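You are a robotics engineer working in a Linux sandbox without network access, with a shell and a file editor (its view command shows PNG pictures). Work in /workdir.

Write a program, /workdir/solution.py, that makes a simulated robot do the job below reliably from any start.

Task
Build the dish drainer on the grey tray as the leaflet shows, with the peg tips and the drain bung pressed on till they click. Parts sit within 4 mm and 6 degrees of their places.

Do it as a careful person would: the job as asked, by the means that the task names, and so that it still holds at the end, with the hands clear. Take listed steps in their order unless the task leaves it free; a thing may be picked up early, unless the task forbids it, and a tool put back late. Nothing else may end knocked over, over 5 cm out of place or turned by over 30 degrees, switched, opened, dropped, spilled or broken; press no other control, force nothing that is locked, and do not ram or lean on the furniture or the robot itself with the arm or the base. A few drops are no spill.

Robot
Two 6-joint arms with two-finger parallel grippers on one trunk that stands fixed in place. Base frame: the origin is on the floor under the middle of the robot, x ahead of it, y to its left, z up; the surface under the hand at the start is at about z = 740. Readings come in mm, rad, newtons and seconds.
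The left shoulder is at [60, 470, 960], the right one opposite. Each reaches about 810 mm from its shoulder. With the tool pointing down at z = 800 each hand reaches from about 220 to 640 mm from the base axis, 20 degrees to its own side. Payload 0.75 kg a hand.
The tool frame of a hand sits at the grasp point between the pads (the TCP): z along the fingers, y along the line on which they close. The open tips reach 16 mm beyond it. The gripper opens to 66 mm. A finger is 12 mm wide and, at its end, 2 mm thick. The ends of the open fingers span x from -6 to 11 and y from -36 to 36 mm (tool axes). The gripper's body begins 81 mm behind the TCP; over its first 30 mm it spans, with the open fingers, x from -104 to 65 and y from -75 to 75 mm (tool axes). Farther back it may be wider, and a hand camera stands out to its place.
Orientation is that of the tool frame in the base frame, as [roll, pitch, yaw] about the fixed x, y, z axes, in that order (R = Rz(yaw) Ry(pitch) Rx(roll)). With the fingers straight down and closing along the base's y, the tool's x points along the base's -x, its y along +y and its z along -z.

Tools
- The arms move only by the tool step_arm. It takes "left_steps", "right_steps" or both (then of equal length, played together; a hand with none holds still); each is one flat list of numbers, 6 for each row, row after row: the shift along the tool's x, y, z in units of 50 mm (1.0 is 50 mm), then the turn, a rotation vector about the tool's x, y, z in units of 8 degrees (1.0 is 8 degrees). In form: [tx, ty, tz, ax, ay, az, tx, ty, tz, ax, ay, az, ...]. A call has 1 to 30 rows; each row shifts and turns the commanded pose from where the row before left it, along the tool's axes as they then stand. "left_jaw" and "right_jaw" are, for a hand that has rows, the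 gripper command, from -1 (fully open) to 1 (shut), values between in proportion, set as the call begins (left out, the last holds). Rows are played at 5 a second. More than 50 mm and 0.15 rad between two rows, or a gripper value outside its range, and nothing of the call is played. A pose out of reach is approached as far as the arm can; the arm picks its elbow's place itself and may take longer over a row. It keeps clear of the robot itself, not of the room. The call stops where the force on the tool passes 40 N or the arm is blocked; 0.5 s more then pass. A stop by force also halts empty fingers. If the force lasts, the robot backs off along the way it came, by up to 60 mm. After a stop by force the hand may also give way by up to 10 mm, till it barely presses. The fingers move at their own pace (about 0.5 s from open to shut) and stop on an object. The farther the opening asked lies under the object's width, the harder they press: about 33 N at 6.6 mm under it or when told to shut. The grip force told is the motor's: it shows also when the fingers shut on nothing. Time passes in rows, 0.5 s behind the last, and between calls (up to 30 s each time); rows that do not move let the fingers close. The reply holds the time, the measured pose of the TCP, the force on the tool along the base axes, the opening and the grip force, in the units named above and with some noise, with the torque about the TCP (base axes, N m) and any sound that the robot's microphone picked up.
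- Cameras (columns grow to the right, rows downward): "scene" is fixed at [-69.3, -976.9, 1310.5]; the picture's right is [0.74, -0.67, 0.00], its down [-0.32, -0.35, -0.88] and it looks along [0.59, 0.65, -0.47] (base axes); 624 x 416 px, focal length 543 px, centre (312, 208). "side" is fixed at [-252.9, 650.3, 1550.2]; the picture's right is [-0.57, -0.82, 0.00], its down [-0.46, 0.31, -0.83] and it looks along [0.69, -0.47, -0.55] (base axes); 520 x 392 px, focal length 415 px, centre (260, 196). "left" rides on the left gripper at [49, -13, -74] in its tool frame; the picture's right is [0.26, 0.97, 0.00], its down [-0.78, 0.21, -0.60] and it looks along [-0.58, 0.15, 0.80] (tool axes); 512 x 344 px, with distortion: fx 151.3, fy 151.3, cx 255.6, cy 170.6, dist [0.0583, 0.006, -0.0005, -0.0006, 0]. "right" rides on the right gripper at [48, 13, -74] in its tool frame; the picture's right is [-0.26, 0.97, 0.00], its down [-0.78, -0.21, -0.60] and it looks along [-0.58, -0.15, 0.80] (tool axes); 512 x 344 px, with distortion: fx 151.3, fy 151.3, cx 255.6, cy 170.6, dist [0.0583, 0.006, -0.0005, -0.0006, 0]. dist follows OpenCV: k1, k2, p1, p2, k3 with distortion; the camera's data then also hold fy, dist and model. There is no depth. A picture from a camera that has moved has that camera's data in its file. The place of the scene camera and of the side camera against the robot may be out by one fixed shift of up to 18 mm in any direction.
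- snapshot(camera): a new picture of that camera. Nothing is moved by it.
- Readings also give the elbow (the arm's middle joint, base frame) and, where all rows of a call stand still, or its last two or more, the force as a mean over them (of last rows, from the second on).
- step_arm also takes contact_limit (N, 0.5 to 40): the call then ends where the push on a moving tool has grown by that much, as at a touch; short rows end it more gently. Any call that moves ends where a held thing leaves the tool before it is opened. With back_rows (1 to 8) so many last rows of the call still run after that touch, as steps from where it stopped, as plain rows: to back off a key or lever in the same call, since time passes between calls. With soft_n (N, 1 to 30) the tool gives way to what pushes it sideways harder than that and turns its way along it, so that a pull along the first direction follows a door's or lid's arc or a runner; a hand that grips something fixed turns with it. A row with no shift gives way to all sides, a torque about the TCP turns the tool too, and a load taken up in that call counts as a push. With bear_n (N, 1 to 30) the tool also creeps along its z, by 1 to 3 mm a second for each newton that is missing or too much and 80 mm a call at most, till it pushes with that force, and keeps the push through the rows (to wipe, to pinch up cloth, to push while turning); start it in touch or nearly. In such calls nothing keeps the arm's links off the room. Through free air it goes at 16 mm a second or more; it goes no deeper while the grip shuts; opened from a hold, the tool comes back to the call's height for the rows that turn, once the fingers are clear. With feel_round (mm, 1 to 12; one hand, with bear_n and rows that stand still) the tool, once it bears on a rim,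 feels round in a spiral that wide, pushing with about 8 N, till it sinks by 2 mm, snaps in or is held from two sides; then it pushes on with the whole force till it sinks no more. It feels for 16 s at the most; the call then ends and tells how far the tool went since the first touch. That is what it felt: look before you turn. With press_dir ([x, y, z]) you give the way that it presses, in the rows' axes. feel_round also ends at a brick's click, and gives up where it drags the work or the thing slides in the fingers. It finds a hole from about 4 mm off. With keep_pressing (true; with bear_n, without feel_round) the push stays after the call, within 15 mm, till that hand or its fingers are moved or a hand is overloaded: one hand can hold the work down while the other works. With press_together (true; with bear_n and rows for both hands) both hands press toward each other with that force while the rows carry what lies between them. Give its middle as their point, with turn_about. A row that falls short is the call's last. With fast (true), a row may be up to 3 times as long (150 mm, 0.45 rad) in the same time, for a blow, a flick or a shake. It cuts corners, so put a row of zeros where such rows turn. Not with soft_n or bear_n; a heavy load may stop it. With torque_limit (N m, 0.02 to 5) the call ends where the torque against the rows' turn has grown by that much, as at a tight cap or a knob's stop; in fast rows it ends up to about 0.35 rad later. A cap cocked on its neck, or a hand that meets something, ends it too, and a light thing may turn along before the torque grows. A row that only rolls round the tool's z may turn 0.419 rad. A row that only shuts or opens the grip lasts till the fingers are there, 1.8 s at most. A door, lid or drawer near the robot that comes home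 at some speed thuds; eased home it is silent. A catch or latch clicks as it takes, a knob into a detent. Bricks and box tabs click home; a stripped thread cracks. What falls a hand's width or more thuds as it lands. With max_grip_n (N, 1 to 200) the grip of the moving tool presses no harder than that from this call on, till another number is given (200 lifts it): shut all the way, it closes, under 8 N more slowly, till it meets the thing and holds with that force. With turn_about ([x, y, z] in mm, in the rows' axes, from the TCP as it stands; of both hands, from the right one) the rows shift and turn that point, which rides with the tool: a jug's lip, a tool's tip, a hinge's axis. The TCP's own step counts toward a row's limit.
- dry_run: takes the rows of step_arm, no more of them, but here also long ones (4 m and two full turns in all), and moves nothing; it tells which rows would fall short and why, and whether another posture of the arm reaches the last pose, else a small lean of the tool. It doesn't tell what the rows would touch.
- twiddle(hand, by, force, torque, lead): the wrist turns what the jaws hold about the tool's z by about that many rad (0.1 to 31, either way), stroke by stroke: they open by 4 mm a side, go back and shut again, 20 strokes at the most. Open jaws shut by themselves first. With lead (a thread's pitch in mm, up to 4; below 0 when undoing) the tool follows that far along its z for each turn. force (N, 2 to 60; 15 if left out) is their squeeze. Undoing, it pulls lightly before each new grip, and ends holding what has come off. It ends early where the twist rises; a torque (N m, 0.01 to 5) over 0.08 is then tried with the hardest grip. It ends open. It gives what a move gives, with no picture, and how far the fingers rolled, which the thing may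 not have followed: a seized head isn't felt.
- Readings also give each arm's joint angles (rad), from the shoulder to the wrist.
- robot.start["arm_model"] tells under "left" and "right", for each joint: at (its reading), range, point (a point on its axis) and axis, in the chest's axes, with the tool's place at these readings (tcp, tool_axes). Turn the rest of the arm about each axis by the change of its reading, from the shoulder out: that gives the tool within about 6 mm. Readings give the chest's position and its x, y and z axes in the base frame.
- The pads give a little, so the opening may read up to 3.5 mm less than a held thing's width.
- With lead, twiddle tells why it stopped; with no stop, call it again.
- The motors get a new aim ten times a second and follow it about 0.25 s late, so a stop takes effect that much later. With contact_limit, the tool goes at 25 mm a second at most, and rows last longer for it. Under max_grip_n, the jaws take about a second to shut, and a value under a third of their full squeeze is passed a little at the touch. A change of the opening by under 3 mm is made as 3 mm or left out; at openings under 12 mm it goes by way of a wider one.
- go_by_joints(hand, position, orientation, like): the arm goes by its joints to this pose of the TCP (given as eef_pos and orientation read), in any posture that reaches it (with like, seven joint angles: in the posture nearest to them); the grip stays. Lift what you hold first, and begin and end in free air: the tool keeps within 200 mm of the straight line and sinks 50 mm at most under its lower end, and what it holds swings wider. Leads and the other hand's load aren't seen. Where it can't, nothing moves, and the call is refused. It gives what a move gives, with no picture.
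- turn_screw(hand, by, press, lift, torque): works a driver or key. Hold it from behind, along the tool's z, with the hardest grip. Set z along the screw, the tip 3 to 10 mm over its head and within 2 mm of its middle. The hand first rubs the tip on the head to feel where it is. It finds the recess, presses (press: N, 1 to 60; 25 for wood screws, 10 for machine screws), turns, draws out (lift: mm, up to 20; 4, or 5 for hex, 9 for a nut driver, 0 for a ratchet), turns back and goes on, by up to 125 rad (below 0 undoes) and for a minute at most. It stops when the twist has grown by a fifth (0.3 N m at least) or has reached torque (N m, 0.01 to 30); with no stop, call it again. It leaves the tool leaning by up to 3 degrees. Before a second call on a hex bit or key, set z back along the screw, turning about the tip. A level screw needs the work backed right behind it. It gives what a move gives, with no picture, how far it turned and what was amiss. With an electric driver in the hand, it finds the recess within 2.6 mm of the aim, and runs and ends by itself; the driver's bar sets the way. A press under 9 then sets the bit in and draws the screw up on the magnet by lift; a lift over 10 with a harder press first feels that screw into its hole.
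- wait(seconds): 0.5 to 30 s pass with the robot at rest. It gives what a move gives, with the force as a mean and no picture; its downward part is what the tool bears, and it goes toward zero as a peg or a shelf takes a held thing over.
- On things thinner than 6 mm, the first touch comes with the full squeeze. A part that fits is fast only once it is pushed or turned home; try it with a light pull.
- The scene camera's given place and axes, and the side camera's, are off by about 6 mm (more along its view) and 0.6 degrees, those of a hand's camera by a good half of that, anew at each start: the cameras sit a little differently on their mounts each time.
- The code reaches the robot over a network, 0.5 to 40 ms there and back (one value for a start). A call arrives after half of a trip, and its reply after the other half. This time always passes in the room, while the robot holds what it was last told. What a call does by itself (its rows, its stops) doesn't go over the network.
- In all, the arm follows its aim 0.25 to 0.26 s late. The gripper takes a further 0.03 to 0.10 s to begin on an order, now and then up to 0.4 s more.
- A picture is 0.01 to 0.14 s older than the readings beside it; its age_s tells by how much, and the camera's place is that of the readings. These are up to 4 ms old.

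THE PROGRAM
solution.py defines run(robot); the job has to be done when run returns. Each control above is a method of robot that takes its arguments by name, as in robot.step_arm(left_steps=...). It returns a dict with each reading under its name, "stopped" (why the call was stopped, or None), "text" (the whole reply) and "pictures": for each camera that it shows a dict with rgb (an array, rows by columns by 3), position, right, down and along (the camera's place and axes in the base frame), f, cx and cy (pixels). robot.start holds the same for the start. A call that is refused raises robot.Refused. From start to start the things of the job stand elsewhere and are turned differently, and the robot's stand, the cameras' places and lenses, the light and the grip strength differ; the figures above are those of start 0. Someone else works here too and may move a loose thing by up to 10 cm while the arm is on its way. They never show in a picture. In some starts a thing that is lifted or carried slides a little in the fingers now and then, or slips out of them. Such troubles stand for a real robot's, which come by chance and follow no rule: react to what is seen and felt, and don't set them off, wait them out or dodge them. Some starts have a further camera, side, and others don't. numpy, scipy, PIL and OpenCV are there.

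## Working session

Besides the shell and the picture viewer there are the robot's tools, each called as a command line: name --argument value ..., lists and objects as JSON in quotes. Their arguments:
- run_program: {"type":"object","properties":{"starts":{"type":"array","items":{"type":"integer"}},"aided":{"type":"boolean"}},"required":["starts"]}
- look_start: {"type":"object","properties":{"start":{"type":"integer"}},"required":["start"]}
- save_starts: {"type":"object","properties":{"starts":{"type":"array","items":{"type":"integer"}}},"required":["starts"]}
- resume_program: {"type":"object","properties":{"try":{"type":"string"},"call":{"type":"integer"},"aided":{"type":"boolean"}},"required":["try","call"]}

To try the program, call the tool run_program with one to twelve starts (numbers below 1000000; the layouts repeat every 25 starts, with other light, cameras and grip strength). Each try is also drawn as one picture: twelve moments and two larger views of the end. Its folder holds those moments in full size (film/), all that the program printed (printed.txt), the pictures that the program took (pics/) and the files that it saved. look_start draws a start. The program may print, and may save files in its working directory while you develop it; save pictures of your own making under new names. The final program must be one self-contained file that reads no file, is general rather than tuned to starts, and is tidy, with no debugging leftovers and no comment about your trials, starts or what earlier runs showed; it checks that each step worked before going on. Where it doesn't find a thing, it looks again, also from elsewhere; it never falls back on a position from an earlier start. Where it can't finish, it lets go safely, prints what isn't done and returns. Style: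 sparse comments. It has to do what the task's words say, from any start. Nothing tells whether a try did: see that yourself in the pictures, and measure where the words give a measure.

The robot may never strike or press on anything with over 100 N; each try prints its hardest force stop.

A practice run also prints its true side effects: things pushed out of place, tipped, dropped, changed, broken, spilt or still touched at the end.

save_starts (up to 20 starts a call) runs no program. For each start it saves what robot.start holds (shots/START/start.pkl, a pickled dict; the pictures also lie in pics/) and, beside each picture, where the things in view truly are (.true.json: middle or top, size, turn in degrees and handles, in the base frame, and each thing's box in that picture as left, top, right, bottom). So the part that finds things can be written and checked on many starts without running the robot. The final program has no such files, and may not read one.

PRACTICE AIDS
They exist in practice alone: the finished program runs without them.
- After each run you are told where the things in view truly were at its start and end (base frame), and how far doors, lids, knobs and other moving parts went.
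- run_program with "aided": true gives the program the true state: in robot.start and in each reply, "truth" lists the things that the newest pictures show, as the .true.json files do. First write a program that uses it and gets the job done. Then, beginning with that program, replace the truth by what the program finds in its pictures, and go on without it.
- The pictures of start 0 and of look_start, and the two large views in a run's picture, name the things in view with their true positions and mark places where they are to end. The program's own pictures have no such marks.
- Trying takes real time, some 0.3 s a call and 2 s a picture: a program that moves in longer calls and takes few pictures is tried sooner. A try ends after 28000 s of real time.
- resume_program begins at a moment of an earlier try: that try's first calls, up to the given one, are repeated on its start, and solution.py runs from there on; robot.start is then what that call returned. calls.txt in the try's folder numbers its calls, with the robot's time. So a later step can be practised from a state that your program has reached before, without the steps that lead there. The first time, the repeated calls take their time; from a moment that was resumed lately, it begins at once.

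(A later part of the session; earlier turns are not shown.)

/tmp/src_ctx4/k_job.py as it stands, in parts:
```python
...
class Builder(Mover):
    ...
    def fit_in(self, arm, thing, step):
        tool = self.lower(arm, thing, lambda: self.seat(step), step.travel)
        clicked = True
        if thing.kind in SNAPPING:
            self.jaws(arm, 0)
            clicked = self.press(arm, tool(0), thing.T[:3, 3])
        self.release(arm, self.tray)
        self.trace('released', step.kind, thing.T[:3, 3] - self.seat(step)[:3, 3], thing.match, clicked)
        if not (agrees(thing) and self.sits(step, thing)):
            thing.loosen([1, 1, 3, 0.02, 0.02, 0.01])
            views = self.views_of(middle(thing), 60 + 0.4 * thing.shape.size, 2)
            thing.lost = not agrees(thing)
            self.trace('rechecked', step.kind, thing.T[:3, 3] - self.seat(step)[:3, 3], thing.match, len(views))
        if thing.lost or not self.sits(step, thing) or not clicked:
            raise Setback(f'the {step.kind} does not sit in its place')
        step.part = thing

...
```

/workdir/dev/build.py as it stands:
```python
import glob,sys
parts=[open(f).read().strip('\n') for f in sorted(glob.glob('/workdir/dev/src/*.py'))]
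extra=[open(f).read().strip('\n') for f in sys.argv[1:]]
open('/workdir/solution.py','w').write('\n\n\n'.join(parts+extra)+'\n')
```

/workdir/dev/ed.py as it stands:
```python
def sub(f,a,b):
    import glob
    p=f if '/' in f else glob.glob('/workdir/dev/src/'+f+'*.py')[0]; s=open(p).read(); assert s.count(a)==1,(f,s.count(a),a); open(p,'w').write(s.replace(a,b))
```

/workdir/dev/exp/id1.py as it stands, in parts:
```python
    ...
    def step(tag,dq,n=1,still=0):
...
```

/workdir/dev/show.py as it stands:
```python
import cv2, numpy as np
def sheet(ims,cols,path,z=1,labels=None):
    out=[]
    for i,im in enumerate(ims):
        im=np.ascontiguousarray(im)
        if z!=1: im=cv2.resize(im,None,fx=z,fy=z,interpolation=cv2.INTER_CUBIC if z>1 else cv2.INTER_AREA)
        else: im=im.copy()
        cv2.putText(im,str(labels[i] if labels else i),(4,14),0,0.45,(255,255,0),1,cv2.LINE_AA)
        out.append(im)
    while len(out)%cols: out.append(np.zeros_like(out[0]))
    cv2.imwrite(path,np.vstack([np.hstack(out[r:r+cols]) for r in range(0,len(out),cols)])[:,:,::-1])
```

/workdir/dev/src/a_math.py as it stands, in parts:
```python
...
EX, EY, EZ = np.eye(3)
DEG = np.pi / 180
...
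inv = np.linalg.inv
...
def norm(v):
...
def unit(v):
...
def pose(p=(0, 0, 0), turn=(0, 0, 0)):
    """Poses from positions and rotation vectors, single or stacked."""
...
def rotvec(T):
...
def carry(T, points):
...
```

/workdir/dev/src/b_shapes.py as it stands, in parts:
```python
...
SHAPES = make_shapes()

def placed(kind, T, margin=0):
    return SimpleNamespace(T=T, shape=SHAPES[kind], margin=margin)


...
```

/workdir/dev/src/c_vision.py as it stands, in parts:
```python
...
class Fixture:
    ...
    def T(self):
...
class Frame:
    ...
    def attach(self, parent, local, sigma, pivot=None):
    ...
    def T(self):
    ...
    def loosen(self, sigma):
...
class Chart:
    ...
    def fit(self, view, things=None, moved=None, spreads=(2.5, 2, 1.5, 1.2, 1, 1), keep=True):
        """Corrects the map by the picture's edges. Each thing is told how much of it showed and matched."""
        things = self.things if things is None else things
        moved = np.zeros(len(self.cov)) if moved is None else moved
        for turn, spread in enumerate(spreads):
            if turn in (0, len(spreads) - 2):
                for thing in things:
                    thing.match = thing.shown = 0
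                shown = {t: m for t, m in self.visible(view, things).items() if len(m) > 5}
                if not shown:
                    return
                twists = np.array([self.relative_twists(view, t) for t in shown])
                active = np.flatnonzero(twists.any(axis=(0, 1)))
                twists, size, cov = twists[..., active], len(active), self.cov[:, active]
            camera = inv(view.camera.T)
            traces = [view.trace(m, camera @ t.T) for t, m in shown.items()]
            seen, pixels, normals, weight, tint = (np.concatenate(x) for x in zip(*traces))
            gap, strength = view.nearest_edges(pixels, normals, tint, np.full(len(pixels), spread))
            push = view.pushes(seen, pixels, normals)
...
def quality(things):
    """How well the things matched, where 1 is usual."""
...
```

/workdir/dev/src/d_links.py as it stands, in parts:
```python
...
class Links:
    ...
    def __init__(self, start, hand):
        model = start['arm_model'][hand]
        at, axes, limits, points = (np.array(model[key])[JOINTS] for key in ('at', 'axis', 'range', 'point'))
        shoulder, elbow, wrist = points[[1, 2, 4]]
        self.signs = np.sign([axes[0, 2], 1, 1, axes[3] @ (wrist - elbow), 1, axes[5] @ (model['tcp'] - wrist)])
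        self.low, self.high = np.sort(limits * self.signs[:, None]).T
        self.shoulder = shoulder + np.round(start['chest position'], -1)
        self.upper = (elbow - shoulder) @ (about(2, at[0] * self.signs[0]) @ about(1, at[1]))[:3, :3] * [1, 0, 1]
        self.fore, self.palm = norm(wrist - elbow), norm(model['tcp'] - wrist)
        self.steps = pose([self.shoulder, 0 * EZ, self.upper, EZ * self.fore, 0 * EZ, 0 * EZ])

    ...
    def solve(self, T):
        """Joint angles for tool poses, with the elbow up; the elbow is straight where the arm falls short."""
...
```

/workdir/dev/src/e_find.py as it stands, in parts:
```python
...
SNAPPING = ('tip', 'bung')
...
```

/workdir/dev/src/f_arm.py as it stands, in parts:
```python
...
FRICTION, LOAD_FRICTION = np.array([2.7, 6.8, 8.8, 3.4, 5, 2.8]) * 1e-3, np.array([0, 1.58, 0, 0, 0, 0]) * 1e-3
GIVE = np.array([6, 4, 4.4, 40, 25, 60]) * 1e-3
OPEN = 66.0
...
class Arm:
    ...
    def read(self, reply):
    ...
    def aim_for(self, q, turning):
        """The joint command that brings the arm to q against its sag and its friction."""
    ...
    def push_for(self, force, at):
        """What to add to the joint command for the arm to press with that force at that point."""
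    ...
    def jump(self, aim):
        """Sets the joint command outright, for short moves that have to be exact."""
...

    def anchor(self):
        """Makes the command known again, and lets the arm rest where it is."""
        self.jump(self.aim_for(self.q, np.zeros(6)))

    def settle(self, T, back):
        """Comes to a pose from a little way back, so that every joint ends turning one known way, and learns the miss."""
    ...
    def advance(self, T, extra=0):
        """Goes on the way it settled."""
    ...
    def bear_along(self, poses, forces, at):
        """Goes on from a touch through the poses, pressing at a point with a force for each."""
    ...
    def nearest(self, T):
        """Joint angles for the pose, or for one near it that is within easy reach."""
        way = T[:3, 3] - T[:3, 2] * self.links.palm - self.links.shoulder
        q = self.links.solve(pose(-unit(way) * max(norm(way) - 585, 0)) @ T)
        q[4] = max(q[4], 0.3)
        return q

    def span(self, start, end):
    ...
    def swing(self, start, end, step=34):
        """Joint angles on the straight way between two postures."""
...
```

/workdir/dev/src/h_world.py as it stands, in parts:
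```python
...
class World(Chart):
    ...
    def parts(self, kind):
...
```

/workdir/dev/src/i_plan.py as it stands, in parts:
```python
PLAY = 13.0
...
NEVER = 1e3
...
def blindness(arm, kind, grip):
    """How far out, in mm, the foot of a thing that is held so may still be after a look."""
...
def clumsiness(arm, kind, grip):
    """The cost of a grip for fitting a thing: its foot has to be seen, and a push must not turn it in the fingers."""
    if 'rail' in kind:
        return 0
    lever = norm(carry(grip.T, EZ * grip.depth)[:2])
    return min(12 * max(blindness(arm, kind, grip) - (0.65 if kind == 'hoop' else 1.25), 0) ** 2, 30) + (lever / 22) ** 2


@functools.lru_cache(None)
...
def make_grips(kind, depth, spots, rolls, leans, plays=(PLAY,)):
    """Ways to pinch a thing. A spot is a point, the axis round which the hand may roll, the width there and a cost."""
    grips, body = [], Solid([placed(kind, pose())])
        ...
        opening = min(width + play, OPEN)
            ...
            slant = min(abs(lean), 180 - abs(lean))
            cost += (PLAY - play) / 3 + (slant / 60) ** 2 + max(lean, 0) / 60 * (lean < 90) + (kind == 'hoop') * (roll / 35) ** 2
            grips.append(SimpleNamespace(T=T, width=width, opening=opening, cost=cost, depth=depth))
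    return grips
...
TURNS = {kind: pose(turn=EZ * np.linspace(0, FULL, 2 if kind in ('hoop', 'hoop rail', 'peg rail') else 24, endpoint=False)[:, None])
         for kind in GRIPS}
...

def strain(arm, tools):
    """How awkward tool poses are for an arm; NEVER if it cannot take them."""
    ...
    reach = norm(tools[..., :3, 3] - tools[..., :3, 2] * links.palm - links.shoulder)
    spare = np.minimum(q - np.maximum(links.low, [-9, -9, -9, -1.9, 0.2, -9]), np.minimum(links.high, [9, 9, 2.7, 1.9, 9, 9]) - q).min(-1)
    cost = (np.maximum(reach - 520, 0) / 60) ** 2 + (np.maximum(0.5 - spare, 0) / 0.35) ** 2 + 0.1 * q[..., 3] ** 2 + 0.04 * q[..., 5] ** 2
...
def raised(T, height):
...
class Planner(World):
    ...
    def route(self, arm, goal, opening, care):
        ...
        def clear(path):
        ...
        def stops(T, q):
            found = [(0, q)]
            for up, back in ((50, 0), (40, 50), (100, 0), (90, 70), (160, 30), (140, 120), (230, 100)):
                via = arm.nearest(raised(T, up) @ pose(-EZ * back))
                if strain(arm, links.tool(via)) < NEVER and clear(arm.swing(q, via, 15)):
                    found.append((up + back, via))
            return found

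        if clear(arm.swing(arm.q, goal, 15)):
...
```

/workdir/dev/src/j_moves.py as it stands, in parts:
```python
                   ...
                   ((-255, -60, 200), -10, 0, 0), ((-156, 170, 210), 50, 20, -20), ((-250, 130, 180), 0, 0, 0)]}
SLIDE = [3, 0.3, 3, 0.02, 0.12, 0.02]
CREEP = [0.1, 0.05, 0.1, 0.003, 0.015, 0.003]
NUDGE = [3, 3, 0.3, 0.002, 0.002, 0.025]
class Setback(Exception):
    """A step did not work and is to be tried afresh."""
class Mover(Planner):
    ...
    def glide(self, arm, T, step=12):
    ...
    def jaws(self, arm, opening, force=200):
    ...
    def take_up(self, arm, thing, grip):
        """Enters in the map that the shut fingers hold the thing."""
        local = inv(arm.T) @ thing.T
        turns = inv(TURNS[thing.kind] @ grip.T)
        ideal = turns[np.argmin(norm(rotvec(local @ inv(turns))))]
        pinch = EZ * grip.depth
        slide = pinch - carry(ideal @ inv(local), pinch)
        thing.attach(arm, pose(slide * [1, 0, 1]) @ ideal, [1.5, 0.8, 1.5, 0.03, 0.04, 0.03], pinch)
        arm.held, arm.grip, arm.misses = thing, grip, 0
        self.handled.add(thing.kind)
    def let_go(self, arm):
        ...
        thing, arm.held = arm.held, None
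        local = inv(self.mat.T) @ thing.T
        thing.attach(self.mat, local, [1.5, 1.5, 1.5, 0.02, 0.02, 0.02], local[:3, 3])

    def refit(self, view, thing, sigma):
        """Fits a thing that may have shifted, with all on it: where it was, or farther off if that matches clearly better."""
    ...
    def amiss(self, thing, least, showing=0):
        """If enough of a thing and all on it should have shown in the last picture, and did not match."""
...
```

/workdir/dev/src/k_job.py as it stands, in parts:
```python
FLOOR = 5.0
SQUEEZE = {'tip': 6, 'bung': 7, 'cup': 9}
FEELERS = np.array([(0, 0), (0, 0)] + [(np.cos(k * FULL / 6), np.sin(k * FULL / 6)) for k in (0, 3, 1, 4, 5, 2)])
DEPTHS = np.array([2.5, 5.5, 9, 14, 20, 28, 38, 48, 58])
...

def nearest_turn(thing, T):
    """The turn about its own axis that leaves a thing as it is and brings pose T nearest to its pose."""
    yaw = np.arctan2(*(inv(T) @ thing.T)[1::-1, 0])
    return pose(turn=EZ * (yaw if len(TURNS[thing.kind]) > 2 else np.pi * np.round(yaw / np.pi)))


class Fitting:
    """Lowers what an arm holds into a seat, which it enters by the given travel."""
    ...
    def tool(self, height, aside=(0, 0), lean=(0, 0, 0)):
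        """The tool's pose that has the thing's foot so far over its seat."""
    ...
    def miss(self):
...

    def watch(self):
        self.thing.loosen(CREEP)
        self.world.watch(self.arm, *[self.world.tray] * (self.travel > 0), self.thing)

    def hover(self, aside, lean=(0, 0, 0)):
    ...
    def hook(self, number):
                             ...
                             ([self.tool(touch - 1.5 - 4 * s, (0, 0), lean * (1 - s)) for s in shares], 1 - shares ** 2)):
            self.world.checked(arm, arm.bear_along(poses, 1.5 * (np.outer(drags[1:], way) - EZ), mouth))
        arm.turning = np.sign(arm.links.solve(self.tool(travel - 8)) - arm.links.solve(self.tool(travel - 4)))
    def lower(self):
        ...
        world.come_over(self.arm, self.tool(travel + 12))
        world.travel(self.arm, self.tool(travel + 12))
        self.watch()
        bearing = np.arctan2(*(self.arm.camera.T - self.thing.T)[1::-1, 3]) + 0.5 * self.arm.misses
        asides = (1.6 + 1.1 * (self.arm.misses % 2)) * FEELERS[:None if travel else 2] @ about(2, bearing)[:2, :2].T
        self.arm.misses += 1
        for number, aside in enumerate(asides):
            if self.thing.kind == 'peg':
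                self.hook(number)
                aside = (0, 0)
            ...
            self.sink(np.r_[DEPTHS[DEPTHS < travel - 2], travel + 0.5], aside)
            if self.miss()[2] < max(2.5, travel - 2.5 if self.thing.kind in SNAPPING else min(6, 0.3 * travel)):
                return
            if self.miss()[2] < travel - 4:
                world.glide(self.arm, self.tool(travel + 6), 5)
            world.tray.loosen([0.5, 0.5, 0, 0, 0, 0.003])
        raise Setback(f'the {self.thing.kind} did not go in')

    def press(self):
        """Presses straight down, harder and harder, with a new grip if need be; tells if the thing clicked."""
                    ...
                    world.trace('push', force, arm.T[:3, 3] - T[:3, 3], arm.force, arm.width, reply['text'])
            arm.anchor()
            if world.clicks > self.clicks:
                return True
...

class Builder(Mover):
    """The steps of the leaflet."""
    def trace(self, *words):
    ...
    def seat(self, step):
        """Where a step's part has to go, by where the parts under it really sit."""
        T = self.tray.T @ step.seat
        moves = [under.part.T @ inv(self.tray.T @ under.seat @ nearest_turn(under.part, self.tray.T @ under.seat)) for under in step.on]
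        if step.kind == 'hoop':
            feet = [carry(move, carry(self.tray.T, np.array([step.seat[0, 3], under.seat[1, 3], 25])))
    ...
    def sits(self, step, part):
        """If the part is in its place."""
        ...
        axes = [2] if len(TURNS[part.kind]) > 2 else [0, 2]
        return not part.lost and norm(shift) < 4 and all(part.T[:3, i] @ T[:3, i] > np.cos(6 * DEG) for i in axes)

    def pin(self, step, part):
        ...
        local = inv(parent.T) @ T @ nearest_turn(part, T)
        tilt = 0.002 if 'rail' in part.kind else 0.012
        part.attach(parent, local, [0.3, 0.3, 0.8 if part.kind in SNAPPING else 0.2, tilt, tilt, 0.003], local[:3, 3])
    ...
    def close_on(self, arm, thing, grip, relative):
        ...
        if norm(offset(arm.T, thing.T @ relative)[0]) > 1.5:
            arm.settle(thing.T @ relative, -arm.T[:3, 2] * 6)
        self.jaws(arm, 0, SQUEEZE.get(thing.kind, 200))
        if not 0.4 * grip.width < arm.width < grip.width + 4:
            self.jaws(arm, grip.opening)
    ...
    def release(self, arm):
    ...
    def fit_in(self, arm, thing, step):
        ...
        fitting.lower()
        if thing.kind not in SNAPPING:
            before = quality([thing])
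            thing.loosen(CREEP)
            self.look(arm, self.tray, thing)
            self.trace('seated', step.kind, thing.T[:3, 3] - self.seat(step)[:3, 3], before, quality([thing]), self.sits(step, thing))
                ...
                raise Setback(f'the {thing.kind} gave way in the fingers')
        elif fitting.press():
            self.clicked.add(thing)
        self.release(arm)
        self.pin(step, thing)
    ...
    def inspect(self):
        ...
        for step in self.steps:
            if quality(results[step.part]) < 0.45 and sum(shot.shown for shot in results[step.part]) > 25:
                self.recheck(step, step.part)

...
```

```bash
cd /workdir; cp -r dev/src dev/src_013; cat > /tmp/e.py <<'E'
from ed import sub
# A: working limits
sub('d_', """        self.low, self.high = np.sort(limits * self.signs[:, None]).T
""", """        low, high = np.sort(limits * self.signs[:, None]).T
        self.low, self.high = np.maximum(low, [-9, -9, -9, -1.9, 0.2, -9]), np.minimum(high, [9, 9, 2.7, 1.9, 9, 9])
""")
sub('i_', """np.minimum(q - np.maximum(links.low, [-9, -9, -9, -1.9, 0.2, -9]), np.minimum(links.high, [9, 9, 2.7, 1.9, 9, 9]) - q).min(-1)""",
 """np.minimum(q - links.low, links.high - q).min(-1)""")
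sub('f_', """        q = self.links.solve(pose(-unit(way) * max(norm(way) - 585, 0)) @ T)
        q[4] = max(q[4], 0.3)
        return q
""", """        q = self.links.solve(pose(-unit(way) * max(norm(way) - 585, 0)) @ T)
        return np.clip(q, self.links.low + 0.11, self.links.high - 0.11)
""")
sub('f_', "GIVE = np.array([6, 4, 4.4, 40, 25, 60])", "GIVE = np.array([6, 4, 3.3, 23, 9, 60])")
sub('f_', '''    def anchor(self):
        """Makes the command known again, and lets the arm rest where it is."""
        self.jump(self.aim_for(self.q, np.zeros(6)))
''', '''    def anchor(self, T=None):
        """Makes the command known again, and lets the arm rest where it is, or at a pose close to that."""
        self.jump(self.aim_for(self.q if T is None else self.links.solve(T), np.zeros(6)))
''')
# C: squash
sub('b_', '''def placed(kind, T, margin=0):''', '''def squeezed(kind, share):
    """The shape of a soft round thing that is pressed along y to that share of its width."""
    shape = copy.deepcopy(SHAPES[kind])
    shape.marks[:, [1, 4, 12]] *= share
    shape.rods[:, 6] *= share
    return shape


def placed(kind, T, margin=0):''')
sub('k_', '''SQUEEZE = {'tip': 6, 'bung': 7, 'cup': 9}
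''', '')
sub('j_', '''SLIDE = [''', '''SQUEEZE = {'tip': 6, 'bung': 7, 'cup': 9}
SLIDE = [''')
sub('k_', '''def nearest_turn(thing, T):
    """The turn about its own axis that leaves a thing as it is and brings pose T nearest to its pose."""
    yaw = np.arctan2(*(inv(T) @ thing.T)[1::-1, 0])
    return pose(turn=EZ * (yaw if len(TURNS[thing.kind]) > 2 else np.pi * np.round(yaw / np.pi)))


''', '')
sub('i_', '''def strain(arm, tools):''', '''def nearest_turn(thing, T):
    """The turn about its own axis that leaves a thing as it is and brings pose T nearest to its pose."""
    yaw = np.arctan2(*(inv(T) @ thing.T)[1::-1, 0])
    return pose(turn=EZ * (yaw if len(TURNS[thing.kind]) > 2 else np.pi * np.round(yaw / np.pi)))


def strain(arm, tools):''')
sub('j_', '''        local = inv(arm.T) @ thing.T
        turns = inv(TURNS[thing.kind] @ grip.T)
        ideal = turns[np.argmin(norm(rotvec(local @ inv(turns))))]
        pinch = EZ * grip.depth
        slide = pinch - carry(ideal @ inv(local), pinch)
        thing.attach(arm, pose(slide * [1, 0, 1]) @ ideal, [1.5, 0.8, 1.5, 0.03, 0.04, 0.03], pinch)
''', '''        ideal, pinch = inv(grip.T), EZ * grip.depth
        local = inv(arm.T) @ thing.T @ nearest_turn(thing, arm.T @ ideal).T
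        slide = pinch - carry(ideal @ inv(local), pinch)
        thing.attach(arm, pose(slide * [1, 0, 1]) @ ideal, [1, 0.6, 1, 0.03, 0.04, 0.03], pinch)
''')
sub('j_', '''        local = inv(self.mat.T) @ thing.T
        thing.attach(self.mat, local, [1.5''', '''        local, thing.shape = inv(self.mat.T) @ thing.T, SHAPES[thing.kind]
        thing.attach(self.mat, local, [1.5''')
sub('j_', '''            thing.match = thing.shown = 0
        known =''', '''            thing.match = thing.shown = 0
            if thing.parent in self.arms and thing.kind in SQUEEZE:
                thing.shape = squeezed(thing.kind, min(thing.parent.width / thing.parent.grip.width + 0.07, 1))
        known =''')
# F
sub('i_', '''    lever = norm(carry(grip.T, EZ * grip.depth)[:2])
    return min(12 * max(blindness(arm, kind, grip) - (0.65 if kind == 'hoop' else 1.25), 0) ** 2, 30) + (lever / 22) ** 2
''', '''    lever = norm(carry(grip.T, EZ * grip.depth)[:2])
    edge_on = max(1 - abs((grip.T @ arm.camera.local)[1, 3]) / 24, 0) if kind == 'hoop' else 0
    return min(12 * max(blindness(arm, kind, grip) - (0.65 if kind == 'hoop' else 1.25), 0) ** 2, 30) + (lever / 22) ** 2 + 8 * edge_on
''')
sub('i_', "cost += (PLAY - play) / 3 + (slant / 60) ** 2 +", "cost += (PLAY - play) / 3 + (slant / (45 if kind in SNAPPING else 60)) ** 2 +")
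# B
sub('k_', '''            arm.settle(thing.T @ relative, -arm.T[:3, 2] * 6)
        self.jaws(arm, 0''', '''            arm.settle(thing.T @ relative, -arm.T[:3, 2] * 6)
        arm.anchor(thing.T @ relative)
        self.jaws(arm, 0''')
sub('k_', "arm.bear_along(poses, 1.5 * (np.outer(drags[1:], way) - EZ), mouth)", "arm.bear_along(poses, np.outer(drags[1:], 2.4 * way) - 1.5 * EZ, mouth)")
E
PYTHONPATH=dev python /tmp/e.py; cat dev/lib.py | head -30; python dev/t87.py 2>&1 | tail -30
```

```text
import glob,os,sys,pickle,time
os.environ.setdefault('OMP_NUM_THREADS','1'); os.environ.setdefault('OPENBLAS_NUM_THREADS','1')
sys.path.insert(0,'/workdir/dev')
for _f in sorted(glob.glob('/workdir/dev/src/*.py')): exec(compile(open(_f).read(),_f,'exec'))
from show import sheet
np.set_printoptions(precision=2,suppress=True,linewidth=170)
def overlay(chart,view,z=2,things=None,crop=None):
    im=cv2.resize(view.rgb,None,fx=z,fy=z,interpolation=cv2.INTER_CUBIC)
    for t,m in chart.visible(view,things or chart.things).items():
        _,u,n,w,_=view.trace(m,inv(view.camera.T)@t.T)
        for p in u[w>0]: cv2.circle(im,tuple(int(k) for k in np.rint(((p+.5)*z-.5)*8)),5+z,(255,0,255),-1,cv2.LINE_AA,3)
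    return im if crop is None else im[crop[1]*z:crop[3]*z,crop[0]*z:crop[2]*z]
R [421.64 -21.52 934.99] [ 0.57  0.75  1.25  1.23  1.28 -1.49] L [ 299.6   470.18 1059.36] [-0.   -0.39  1.97  0.    1.57 -0.  ] 66.0
[(521, 'snapshot', None), (522, 'go_by_joints', None), (523, 'go_by_joints', None), (524, 'step_arm', None), (525, 'step_arm', None), (526, 'step_arm', None), (527, 'snapshot', None), (528, 'step_arm', None), (529, 'go_by_joints', None), (530, 'go_by_joints', None), (531, 'go_by_joints', None), (532, 'go_by_joints', None), (533, 'go_by_joints', None), (534, 'go_by_joints', None)]
gap L 99.0 gap R 39.19842
goal [ 409.66 -304.85  882.72] [ 0.56  0.76  1.22 -0.24  1.96 -2.4 ] 11.79995
1 True
0.4 True
0.1 True
1 False
0.4 True
0.1 True
[-3.05 -1.82  0.03 -1.9   0.2  -3.05] [3.05 1.22 2.7  1.9  2.2  3.05]
start 50 0 [ 0.57  0.68  1.19  1.2   1.32 -1.38] 0.2597130097683644 39.915585
start 40 50 [ 0.49  0.65  1.21  1.18  1.41 -1.39] 0.2433172805287809 41.060795
start 100 0 [ 0.57  0.63  1.11  1.17  1.37 -1.25] 0.3623263771557922 40.069267
start 90 70 [ 0.45  0.6   1.1   1.16  1.5  -1.26] 0.3695025955640989 41.231895
start 160 30 [ 0.52  0.6   0.92  1.15  1.51 -1.07] 0.7717650335181039 40.727528
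start 140 120 [ 0.36  0.6   0.86  1.16  1.68 -1.08] 0.9444233603042435 41.359642
start 230 100 [ 0.4   0.55  0.72  1.18  1.72 -0.89] 1.3471486120759364 41.351013
goal 50 0 [ 0.56  0.69  1.17 -0.26  2.07 -2.44] 1.4653425635824433 15.899483
goal 40 50 [ 0.58  0.83  0.83 -0.27  2.09 -2.48] 2.3449656183524747 -3.338473
goal 100 0 [ 0.56  0.65  1.08 -0.28  2.09 -2.48] 1.7121935027749409 15.84214
goal 90 70 [ 0.58  0.79  0.72 -0.31  2.09 -2.53] 2.680625308915168 -3.6773477
goal 160 30 [ 0.57  0.7   0.72 -0.36  2.09 -2.59] 2.697374984357321 4.7422304
goal 140 120 [ 0.6   0.69  0.72 -0.33  2.09 -2.55] 2.687452795088172 -1.4255524
goal 230 100 [ 0.59  0.58  0.72 -0.4   2.09 -2.64] 2.709829190950887 8.249345
[39, 38, 36, 30, 23, 17, 13, 11, 10, 9, 7, 5, 5, 5, 4, 5, 2, -3, 0, 0, 2, 1, -4, -4, -6, -8, -9, -8, -7, -7, -6, -6, -6, -7, -7, -8, -5, -3, -1, 4, 7, 10, 12]
```

```bash
cd /workdir; cat > /tmp/e.py <<'E'
from ed import sub
sub('i_', '''            found = [(0, q)]
            for up, back in ((50, 0), (40, 50), (100, 0), (90, 70), (160, 30), (140, 120), (230, 100)):
                via = arm.nearest(raised(T, up) @ pose(-EZ * back))
                if strain(arm, links.tool(via)) < NEVER and clear(arm.swing(q, via, 15)):
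                    found.append((up + back, via))
            return found
''', '''            vias = [(up + back, arm.nearest(raised(T, up) @ pose(-EZ * back)))
                    for up, back in ((50, 0), (40, 50), (100, 0), (90, 70), (160, 30), (140, 120), (230, 100))]
            vias += [(200 + 500 * lift, q - np.eye(6)[1] * lift) for lift in (0.2, 0.45)]
            return [(0, q)] + [(cost, via) for cost, via in vias if strain(arm, links.tool(via)) < NEVER and clear(arm.swing(q, via, 15))]
''')
sub('k_', '''    def watch(self):
        self.thing.loosen(CREEP)
        self.world.watch(self.arm, *[self.world.tray] * (self.travel > 0), self.thing)
''', '''    def engaged(self):
        """If the thing has got far enough into the seat."""
        travel = self.travel
        return self.miss()[2] < (0.86 * travel if self.thing.kind in SNAPPING else np.clip(0.3 * travel, 2.5, 6))

    def watch(self):
        self.thing.loosen(CREEP / 4)
        self.world.watch(self.arm, *[self.world.tray] * (self.travel > 0), self.thing)

    def jostled(self):
        """Enters in the map that a touch may have shifted the thing and what it touched."""
        self.thing.loosen(CREEP)
        self.world.tray.loosen([0.5, 0.5, 0, 0, 0, 0.003])
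        for peg in self.world.parts('peg') if self.thing.kind == 'tip' else ():
            peg.loosen([0, 0, 0, 0.015, 0.015, 0])
''')
sub('j_', "CREEP = [0.1, 0.05, 0.1, 0.003, 0.015, 0.003]", "CREEP = np.array([0.1, 0.05, 0.1, 0.003, 0.015, 0.003])")
sub('k_', '''        world.travel(self.arm, self.tool(travel + 12))
        self.watch()
''', '''        world.travel(self.arm, self.tool(travel + 12))
        self.thing.loosen(CREEP)
        self.watch()
        if self.thing.kind in SNAPPING:
            self.arm.anchor(self.tool(travel + 8))
            world.jaws(self.arm, 0)
            self.thing.loosen([0.5, 0.2, 1, 0.01, 0.02, 0.01])
''')
sub('k_', '''            if self.miss()[2] < max(2.5, travel - 2.5 if self.thing.kind in SNAPPING else min(6, 0.3 * travel)):
                return
            if self.miss()[2] < travel - 4:
                world.glide(self.arm, self.tool(travel + 6), 5)
            world.tray.loosen([0.5, 0.5, 0, 0, 0, 0.003])
''', '''            self.jostled()
            if self.engaged():
                return
            if self.miss()[2] < travel - 4:
                world.glide(self.arm, self.tool(travel + 6), 5)
''')
s=open('/workdir/dev/src/k_job.py').read()
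a=s.index('    def press(self):'); b=s.index('class Builder')
s=s[:a]+'''    def push(self, most):
        """Presses straight down, harder and harder; tells if the thing clicked."""
        world, arm, T, drift = self.world, self.arm, self.tool(0), np.zeros(3)
        for force in range(6, most + 1, 4):
            if world.clicks == self.clicks and arm.T[2, 3] > T[2, 3] - 6:
                reply = arm.advance(pose(-drift) @ raised(T, arm.T[2, 3] - T[2, 3] - 1), arm.push_for(-EZ * force, self.thing.T[:3, 3]))
                drift += (arm.T - T)[:3, 3] * [0.6, 0.6, 0]
                world.trace('push', force, arm.T[:3, 3] - T[:3, 3], arm.force, arm.width, reply['text'])
        arm.anchor(raised(T, arm.T[2, 3] - T[2, 3]))
        self.jostled()
        return world.clicks > self.clicks

    def press(self):
        """Presses the thing on till it clicks, with a new grip if it slid in the fingers."""
        world, arm, thing = self.world, self.arm, self.thing
        for most in (26, 34):
            if self.push(most):
                return
            thing.loosen([1, 0.2, 3, 0.01, 0.05, 0.01])
            self.watch()
            world.trace('stuck', self.miss(), thing.T[:3, 2], quality([thing]))
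            if not self.engaged() or norm(self.miss()[:2]) > 2 or thing.T[2, 2] < np.cos(6 * DEG) or world.amiss(thing, 0.6):
                break
            T = raised(self.seat(), self.miss()[2]) @ self.turn @ arm.grip.T
            world.release(arm)
            arm.settle(T, EZ * 4)
            world.jaws(arm, 0)
            world.take_up(arm, thing, arm.grip)
        if world.clicks == self.clicks:
            world.glide(arm, self.tool(self.travel + 12), 5)
            raise Setback(f'the {thing.kind} did not click')


'''+s[b:]
open('/workdir/dev/src/k_job.py','w').write(s)
sub('k_', '''        if thing.kind not in SNAPPING:
            before = quality([thing])
            thing.loosen(CREEP)
            self.look''', '''        if thing.kind in SNAPPING:
            fitting.press()
            self.clicked.add(thing)
        else:
            before = quality([thing])
            self.look''')
sub('k_', '''        elif fitting.press():
            self.clicked.add(thing)
        self.release(arm)''', '''            arm.anchor()
        self.release(arm)''')
sub('k_', '''        T = self.tray.T @ step.seat
        T = T @ nearest_turn(part, T)
        shift''', '''        T = self.seat(step) @ nearest_turn(part, self.seat(step))
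        shift''')
sub('k_', "tilt = 0.002 if 'rail' in part.kind else 0.012", "tilt = 0.002 if 'rail' in part.kind else 0.025 if part.kind in ('hoop', 'peg') else 0.012")
E
PYTHONPATH=dev python /tmp/e.py; grep -n "def recheck" -A14 dev/src/k_job.py
```

```text
307:    def recheck(self, step, part):
308-        """Looks from two more sides if a part is in its seat; if not, it is lost."""
309-        part.lost = True
310-        views = self.views_of(middle(part), 45 + 0.45 * part.shape.size, 2, self.tray)
311-        self.pin(step, part)
312-        results = []
313-        for view in views:
314-            self.fit(view, [part])
315-            results.append(copy.copy(part))
316-        part.lost = quality(results) < 0.5
317-        self.trace('rechecked', step.kind, part.T[:3, 3] - self.seat(step)[:3, 3], quality(results), len(views))
318-
319-    def free(self, kind):
320-        return [t for t in self.parts(kind) if not t.lost and all(t is not step.part for step in self.steps)]
321-
```

```bash
cd /workdir; cat > /tmp/e.py <<'E'
from ed import sub
sub('k_', '''        travel = self.travel
        return self.miss()[2] < (0.86 * travel if self.thing.kind in SNAPPING else np.clip(0.3 * travel, 2.5, 6))
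''', '''        return self.miss()[2] < (0.86 * self.travel if self.snaps else np.clip(0.3 * self.travel, 2.5, 6))
''')
sub('k_', '''world.clicks
        self.turn =''', '''world.clicks
        self.snaps = self.thing.kind in SNAPPING and travel > 0
        self.turn =''')
sub('k_', '''        if self.thing.kind in SNAPPING:
            self.arm.anchor(self.tool''', '''        if self.snaps:
            self.arm.anchor(self.tool''')
sub('k_', '''        if thing.kind in SNAPPING:
            fitting.press()''', '''        if fitting.snaps:
            fitting.press()''')
sub('k_', '''            arm.anchor()
        self.release(arm)''', '''        self.release(arm)''')
s=open('/workdir/dev/src/k_job.py').read()
a=s.index('    def press(self):'); b=s.index('class Builder')
s=s[:a]+'''    def regrip(self):
        """Takes the thing anew after it slid in the fingers; only if it stands on its seat and cannot fall."""
        world, arm, thing = self.world, self.arm, self.thing
        thing.loosen([1, 0.2, 3, 0.01, 0.05, 0.01])
        self.watch()
        world.trace('stuck', self.miss(), thing.T[:3, 2], quality([thing]))
        if not self.engaged() or norm(self.miss()[:2]) > 2 or thing.T[2, 2] < np.cos(6 * DEG) or world.amiss(thing, 0.6):
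            return False
        T = raised(self.seat(), self.miss()[2]) @ self.turn @ arm.grip.T
        world.release(arm)
        arm.settle(T, EZ * 4)
        world.jaws(arm, 0)
        world.take_up(arm, thing, arm.grip)
        return True

    def press(self):
        if not (self.push(26) or self.regrip() and self.push(34)):
            self.world.glide(self.arm, self.tool(self.travel + 12), 5)
            raise Setback(f'the {self.thing.kind} did not click')


'''+s[b:]
open('/workdir/dev/src/k_job.py','w').write(s)
sub('k_', '''            self.fit(view, [part])
            results.append(copy.copy(part))
        part.lost = quality(results) < 0.5
''', '''            self.refit(view, part, [1, 1, 1, 0.04, 0.04, 0.01])
            results.append(copy.copy(part))
        part.lost = False
        part.lost = quality(results) < 0.5 or not self.sits(step, part)
''')
sub('k_', '''        part.lost = False
        part.lost = quality''', '''        part.lost = quality''')
sub('k_', "return not part.lost and norm(shift) < 4 and", "return norm(shift) < 4 and")
sub('k_', '''            if quality(results[step.part]) < 0.45 and sum(shot.shown for shot in results[step.part]) > 25:
''', '''            shots = results[step.part]
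            if step.part not in self.clicked and quality(shots) < 0.45 and sum(shot.shown for shot in shots) > 25:
''')
E
PYTHONPATH=dev python /tmp/e.py; grep -n "sits(" dev/src/*.py; (python dev/fake.py 0 1 2 3 4 5 6 7 8 9 10 11 12 > /tmp/f1.txt 2>&1 & python dev/fake.py 13 14 15 16 17 18 19 20 21 22 23 24 > /tmp/f2.txt 2>&1; wait); cat /tmp/f1.txt /tmp/f2.txt
```

```text
dev/src/k_job.py:172:    def sits(self, step, part):
dev/src/k_job.py:293:            self.trace('seated', step.kind, thing.T[:3, 3] - self.seat(step)[:3, 3], before, quality([thing]), self.sits(step, thing))
dev/src/k_job.py:294:            if self.amiss(thing, 0.55 * before) or not self.sits(step, thing):
dev/src/k_job.py:303:        if thing not in self.clicked and (self.amiss(thing, 0.55) or not self.sits(step, thing)):
dev/src/k_job.py:315:        part.lost = quality(results) < 0.5 or not self.sits(step, part)
dev/src/k_job.py:328:                not self.sits(step, t), t.parent is self.holder, self.failures.get(t, 0), t.T[1, 3]))
dev/src/k_job.py:363:                if part.parent not in self.arms and self.sits(step, part) and (part in self.clicked or step.kind not in SNAPPING):
0 hr:R0 hr:R0 pr:R0 <1.0|0>h:R5 <1.0|0>h:R5 <1.0|0>h:R6 h:L>10 <0.9|-18>h:R5 h:L>9 <0.9|-18>h:R4 h:L>9 <0.9|-18>h:R4 p:R0 p:R1 p:R3 t:R1 t:R2 t:R4 b:R0 c:R1 s:R0 pending 0 calls 458 rows 1858 33s
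1 hr:R0 hr:R0 pr:R1 <0.8|18>h:R7 h:L>10 <0.6|0>h:R4 h:L>9 <0.6|0>h:R4 h:L>9 <0.8|18>h:R3 h:L>9 <0.6|0>h:R4 h:L>8 <0.6|-0>h:R4 p:R1 p:R3 p:L2 t:R5 t:L_6 t:L8 t:R1 b:R2 c:R0 s:R0 pending 0 calls 511 rows 2379 41s
2 hr:R0 hr:R0 pr:R0 <0.9|0>h:R5 <0.9|0>h:R5 <0.9|0>h:R6 h:L>11 <1.0|18>h:R5 h:L>9 <0.9|-18>h:R4 h:L>9 <0.9|-0>h:R2 p:R0 p:R1 p:R3 t:R1 t:R2 t:R5 b:R0 c:R0 s:R0 pending 0 calls 455 rows 1764 32s
3 hr:R0 hr:R0 pr:R0 <0.9|0>h:R4 <0.9|0>h:R5 <0.9|0>h:R6 h:L>10 <0.8|-18>h:R5 h:L>9 <0.9|0>h:R2 h:L>9 <0.9|-0>h:R2 p:R0 p:R1 p:R3 t:R1 t:R2 t:R4 b:R0 c:R0 s:R0 pending 0 calls 457 rows 1826 30s
4 hr:R0 hr:R0 pr:R1 <0.9|0>h:R6 <0.9|0>h:R8 h:L>11 <1.0|18>h:R6 h:L>10 <0.9|0>h:R3 h:L>9 <0.9|0>h:R3 h:L>9 <0.9|-18>h:R4 p:R1 p:R2 p:R4 t:R4 t:L_5 t:L_7 t:R2 t:R3 b:R0 c:R0 s:R0 pending 0 calls 507 rows 2159 40s
5 hr:R0 hr:R0 pr:R0 <0.9|0>h:R4 <0.9|0>h:R5 <0.9|0>h:R6 h:L>10 <0.9|18>h:R5 h:L>9 <0.9|0>h:R2 h:L>9 <0.9|-18>h:R4 p:R0 p:R1 p:R3 t:R2 t:R2 t:R4 b:R0 c:R0 s:R0 pending 0 calls 453 rows 1752 33s
6 hr:R3 hr:R1 pr:R0 h:L>9 <0.9|-18>h:R4 <1.1|-18>h:L7 <1.1|-18>h:L6 <0.9|-18>h:L5 <0.9|-18>h:L5 <0.9|-18>h:L5 p:R2 p:R5 p:L3 t:L_6 t:L_9 t:L_10 t:R2 t:R6 t:R5 b:R1 c:R0 s:R1 pending 0 calls 490 rows 1949 39s
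7 hr:R0 hr:R0 pr:R0 <0.9|0>h:R4 <0.9|0>h:R5 <0.9|0>h:R6 h:L>10 <0.8|18>h:R4 h:L>9 <0.9|0>h:R2 h:L>9 <0.9|-0>h:R2 p:R0 p:R1 p:R3 t:R1 t:R2 t:R4 b:R0 c:R1 s:R0 pending 0 calls 453 rows 1758 32s
8 hr:R1 hr:R0 pr:R1 <0.7|18>h:L7 <0.9|41>h:L9 h:L>9 <0.9|0>h:R3 h:L>9 <0.9|-0>h:R3 h:L>9 <0.8|18>h:R4 h:L>9 <0.8|18>h:R4 p:R2 p:R4 p:L>6 p:R2 t:R3 t:R7 t:L_7 t:R3 b:R0 c:R0 s:R0 pending 0 calls 496 rows 2010 37s
9 hr:R0 hr:R0 pr:R1 <0.9|0>h:R5 <0.9|0>h:R6 h:L>10 <0.9|18>h:R5 h:L>9 <0.9|-0>h:R3 h:L>9 <0.9|-0>h:R3 h:L>10 <0.9|-18>h:R4 p:R1 p:R2 p:R4 t:R4 t:R5 t:L_6 t:R1 b:R0 c:R0 s:R0 pending 0 calls 488 rows 2062 37s
10 hr:R0 hr:R>10 hr:L>4 hr:R1 pr:R0 <0.9|0>h:R5 <0.9|0>h:R5 <0.9|0>h:R6 <0.9|18>h:R10 h:L>10 <0.9|-18>h:R4 h:L>9 <0.9|-0>h:R2 p:R0 p:R1 p:R3 t:R1 t:R2 t:R4 b:R0 c:R1 s:R0 pending 0 calls 471 rows 1998 35s
11 hr:R4 hr:R1 pr:R0 h:L>9 <0.9|-18>h:R4 h:L>10 <0.9|-18>h:R4 h:L>10 <0.9|-0>h:R3 h:L>10 <0.9|-0>h:R4 h:L>10 <1.0|-18>h:R6 h:L>10 <0.6|-0>h:R5 p:L>6 p:R2 p:L>6 p:R2 p:L>6 p:R2 t:R1 t:L_7 t:L_8 t:R2 t:R4 b:R0 c:R0 s:R0 pending 0 calls 566 rows 2700 40s
12 hr:R0 hr:R0 pr:R0 <0.7|18>h:R3 <0.7|18>h:R4 <0.9|0>h:R4 <0.9|0>h:R5 <0.9|0>h:R6 h:L>9 <0.9|-18>h:R4 p:R0 p:R1 p:R1 t:R0 t:R1 t:R4 b:R1 c:R0 s:R1 pending 0 calls 435 rows 1619 30s
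13 hr:R>11 hr:L>4 hr:R1 hr:R0 pr:R0 h:L>8 <0.8|-0>h:R3 h:L>9 <0.6|0>h:R4 h:L>9 <0.6|-0>h:R4 h:L>9 <0.6|-0>h:R4 h:L>10 <1.0|-18>h:R6 h:L>10 <1.0|-18>h:R6 p:R2 p:L3 p:L1 t:R3 t:L5 t:L3 b:R1 c:R0 s:R0 pending 0 calls 527 rows 2492 40s
14 hr:R0 hr:R0 pr:R0 <0.9|0>h:R4 <0.9|0>h:R4 <0.9|0>h:R5 <0.9|0>h:R7 h:L>9 <0.9|0>h:R2 h:L>9 <0.9|-18>h:R4 p:R0 p:R1 p:R2 t:R1 t:R1 t:R4 b:R0 c:R0 s:R0 pending 0 calls 443 rows 1691 32s
15 hr:R0 hr:R0 pr:R0 <0.7|18>h:R3 <0.7|18>h:R4 <0.9|0>h:R4 <0.9|0>h:R5 <0.9|0>h:R6 <0.6|0>h:R8 p:R0 p:R0 p:R1 t:R1 t:R1 t:R2 b:R0 c:R0 s:R0 pending 0 calls 417 rows 1445 28s
16 hr:R0 hr:R0 pr:R0 <0.7|18>h:R3 <0.7|18>h:R4 <0.9|0>h:R4 <0.9|0>h:R5 <0.9|0>h:R7 h:L>9 <0.9|-18>h:R4 p:R0 p:R1 p:R2 t:R1 t:R1 t:R4 b:R1 c:R1 s:R0 pending 0 calls 431 rows 1618 30s
17 hr:R0 hr:R0 pr:R0 <0.9|0>h:R5 <0.9|0>h:R5 <0.9|0>h:R7 h:L>10 <0.8|18>h:R5 h:L>10 <0.8|18>h:R5 h:L>9 <0.9|-0>h:R2 p:R0 p:R1 p:R3 t:R_20 t:R2 t:R5 t:R9 b:R0 c:R2 s:R0 pending 0 calls 474 rows 1846 34s
18 hr:R0 hr:R0 pr:R0 <1.0|0>h:R5 <1.0|0>h:R5 <1.0|0>h:R6 h:L>10 <0.9|-18>h:R4 h:L>9 <0.9|-18>h:R4 h:L>9 <0.9|-18>h:R4 p:R0 p:R1 p:R3 t:R2 t:R5 t:R4 b:R1 c:R0 s:R0 pending 0 calls 458 rows 1933 36s
19 hr:R1 hr:R0 pr:R4 h:L>9 <0.8|0>h:R4 <1.2|18>h:L10 <1.0|-18>h:L9 <1.1|-18>h:L6 <1.1|-18>h:L5 <0.8|-18>h:L5 p:L1 p:L1 p:L0 t:L4 t:L1 t:L1 [no bung can be brought there] [no bung can be brought there] [no bung can be brought there] [no bung can be brought there] pending 3 calls 362 rows 1357 29s
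20 hr:R1 hr:R0 pr:R0 <0.9|0>h:R4 <0.9|0>h:R5 <0.8|18>h:R6 <0.8|18>h:R9 h:L>9 <0.6|-0>h:R4 h:L>9 <0.6|-0>h:R4 p:R0 p:R1 p:R3 t:R2 t:R1 t:R4 b:R0 c:R0 s:R0 pending 0 calls 446 rows 1870 32s
21 hr:R1 hr:R6 pr:R2 <0.9|41>h:L9 <0.9|41>h:L10 h:L>10 <0.9|-0>h:R3 h:L>9 <0.9|0>h:R3 h:L>9 <0.9|0>h:R3 h:L>10 <0.9|18>h:R5 p:R2 p:R4 p:L>6 p:R2 t:R5 t:R6 t:L_7 t:R3 b:R1 c:R0 s:R0 pending 0 calls 503 rows 2132 37s
22 hr:R1 hr:R0 pr:R0 <0.9|0>h:R5 <0.9|0>h:R6 <0.8|18>h:R6 <0.8|18>h:R9 h:L>9 <0.6|-0>h:R4 h:L>9 <0.6|-0>h:R4 p:R0 p:R1 p:R3 t:R1 t:R2 t:R4 b:R0 c:R0 s:R0 pending 0 calls 444 rows 1817 31s
23 hr:R2 hr:R3 pr:R0 h:L>10 <0.8|18>h:R5 h:L>10 <0.8|18>h:R3 h:L>10 <0.8|18>h:R5 h:L>9 <0.8|0>h:R2 h:L>8 <0.8|-0>h:R2 h:L>8 <0.8|-0>h:R2 p:L2 p:L>6 p:R2 p:L>6 p:R2 t:R2 t:L_7 t:L_9 t:R2 t:R4 b:R6 c:R2 s:R1 pending 0 calls 557 rows 2565 44s
24 hr:R>11 hr:L>4 hr:R0 hr:R0 pr:R0 <0.9|0>h:R5 <0.9|0>h:R5 <0.9|0>h:R6 h:L>10 <0.8|18>h:R5 h:L>9 <0.9|-0>h:R2 h:L>9 <0.9|-18>h:R4 p:R0 p:R1 p:R3 t:R1 t:R2 t:R4 b:R0 c:R0 s:R0 pending 0 calls 478 rows 1971 35s
```

```bash
cd /workdir; python dev/build.py dev/exp/log.py dev/exp/e3.py
```

```text
(no output)
```

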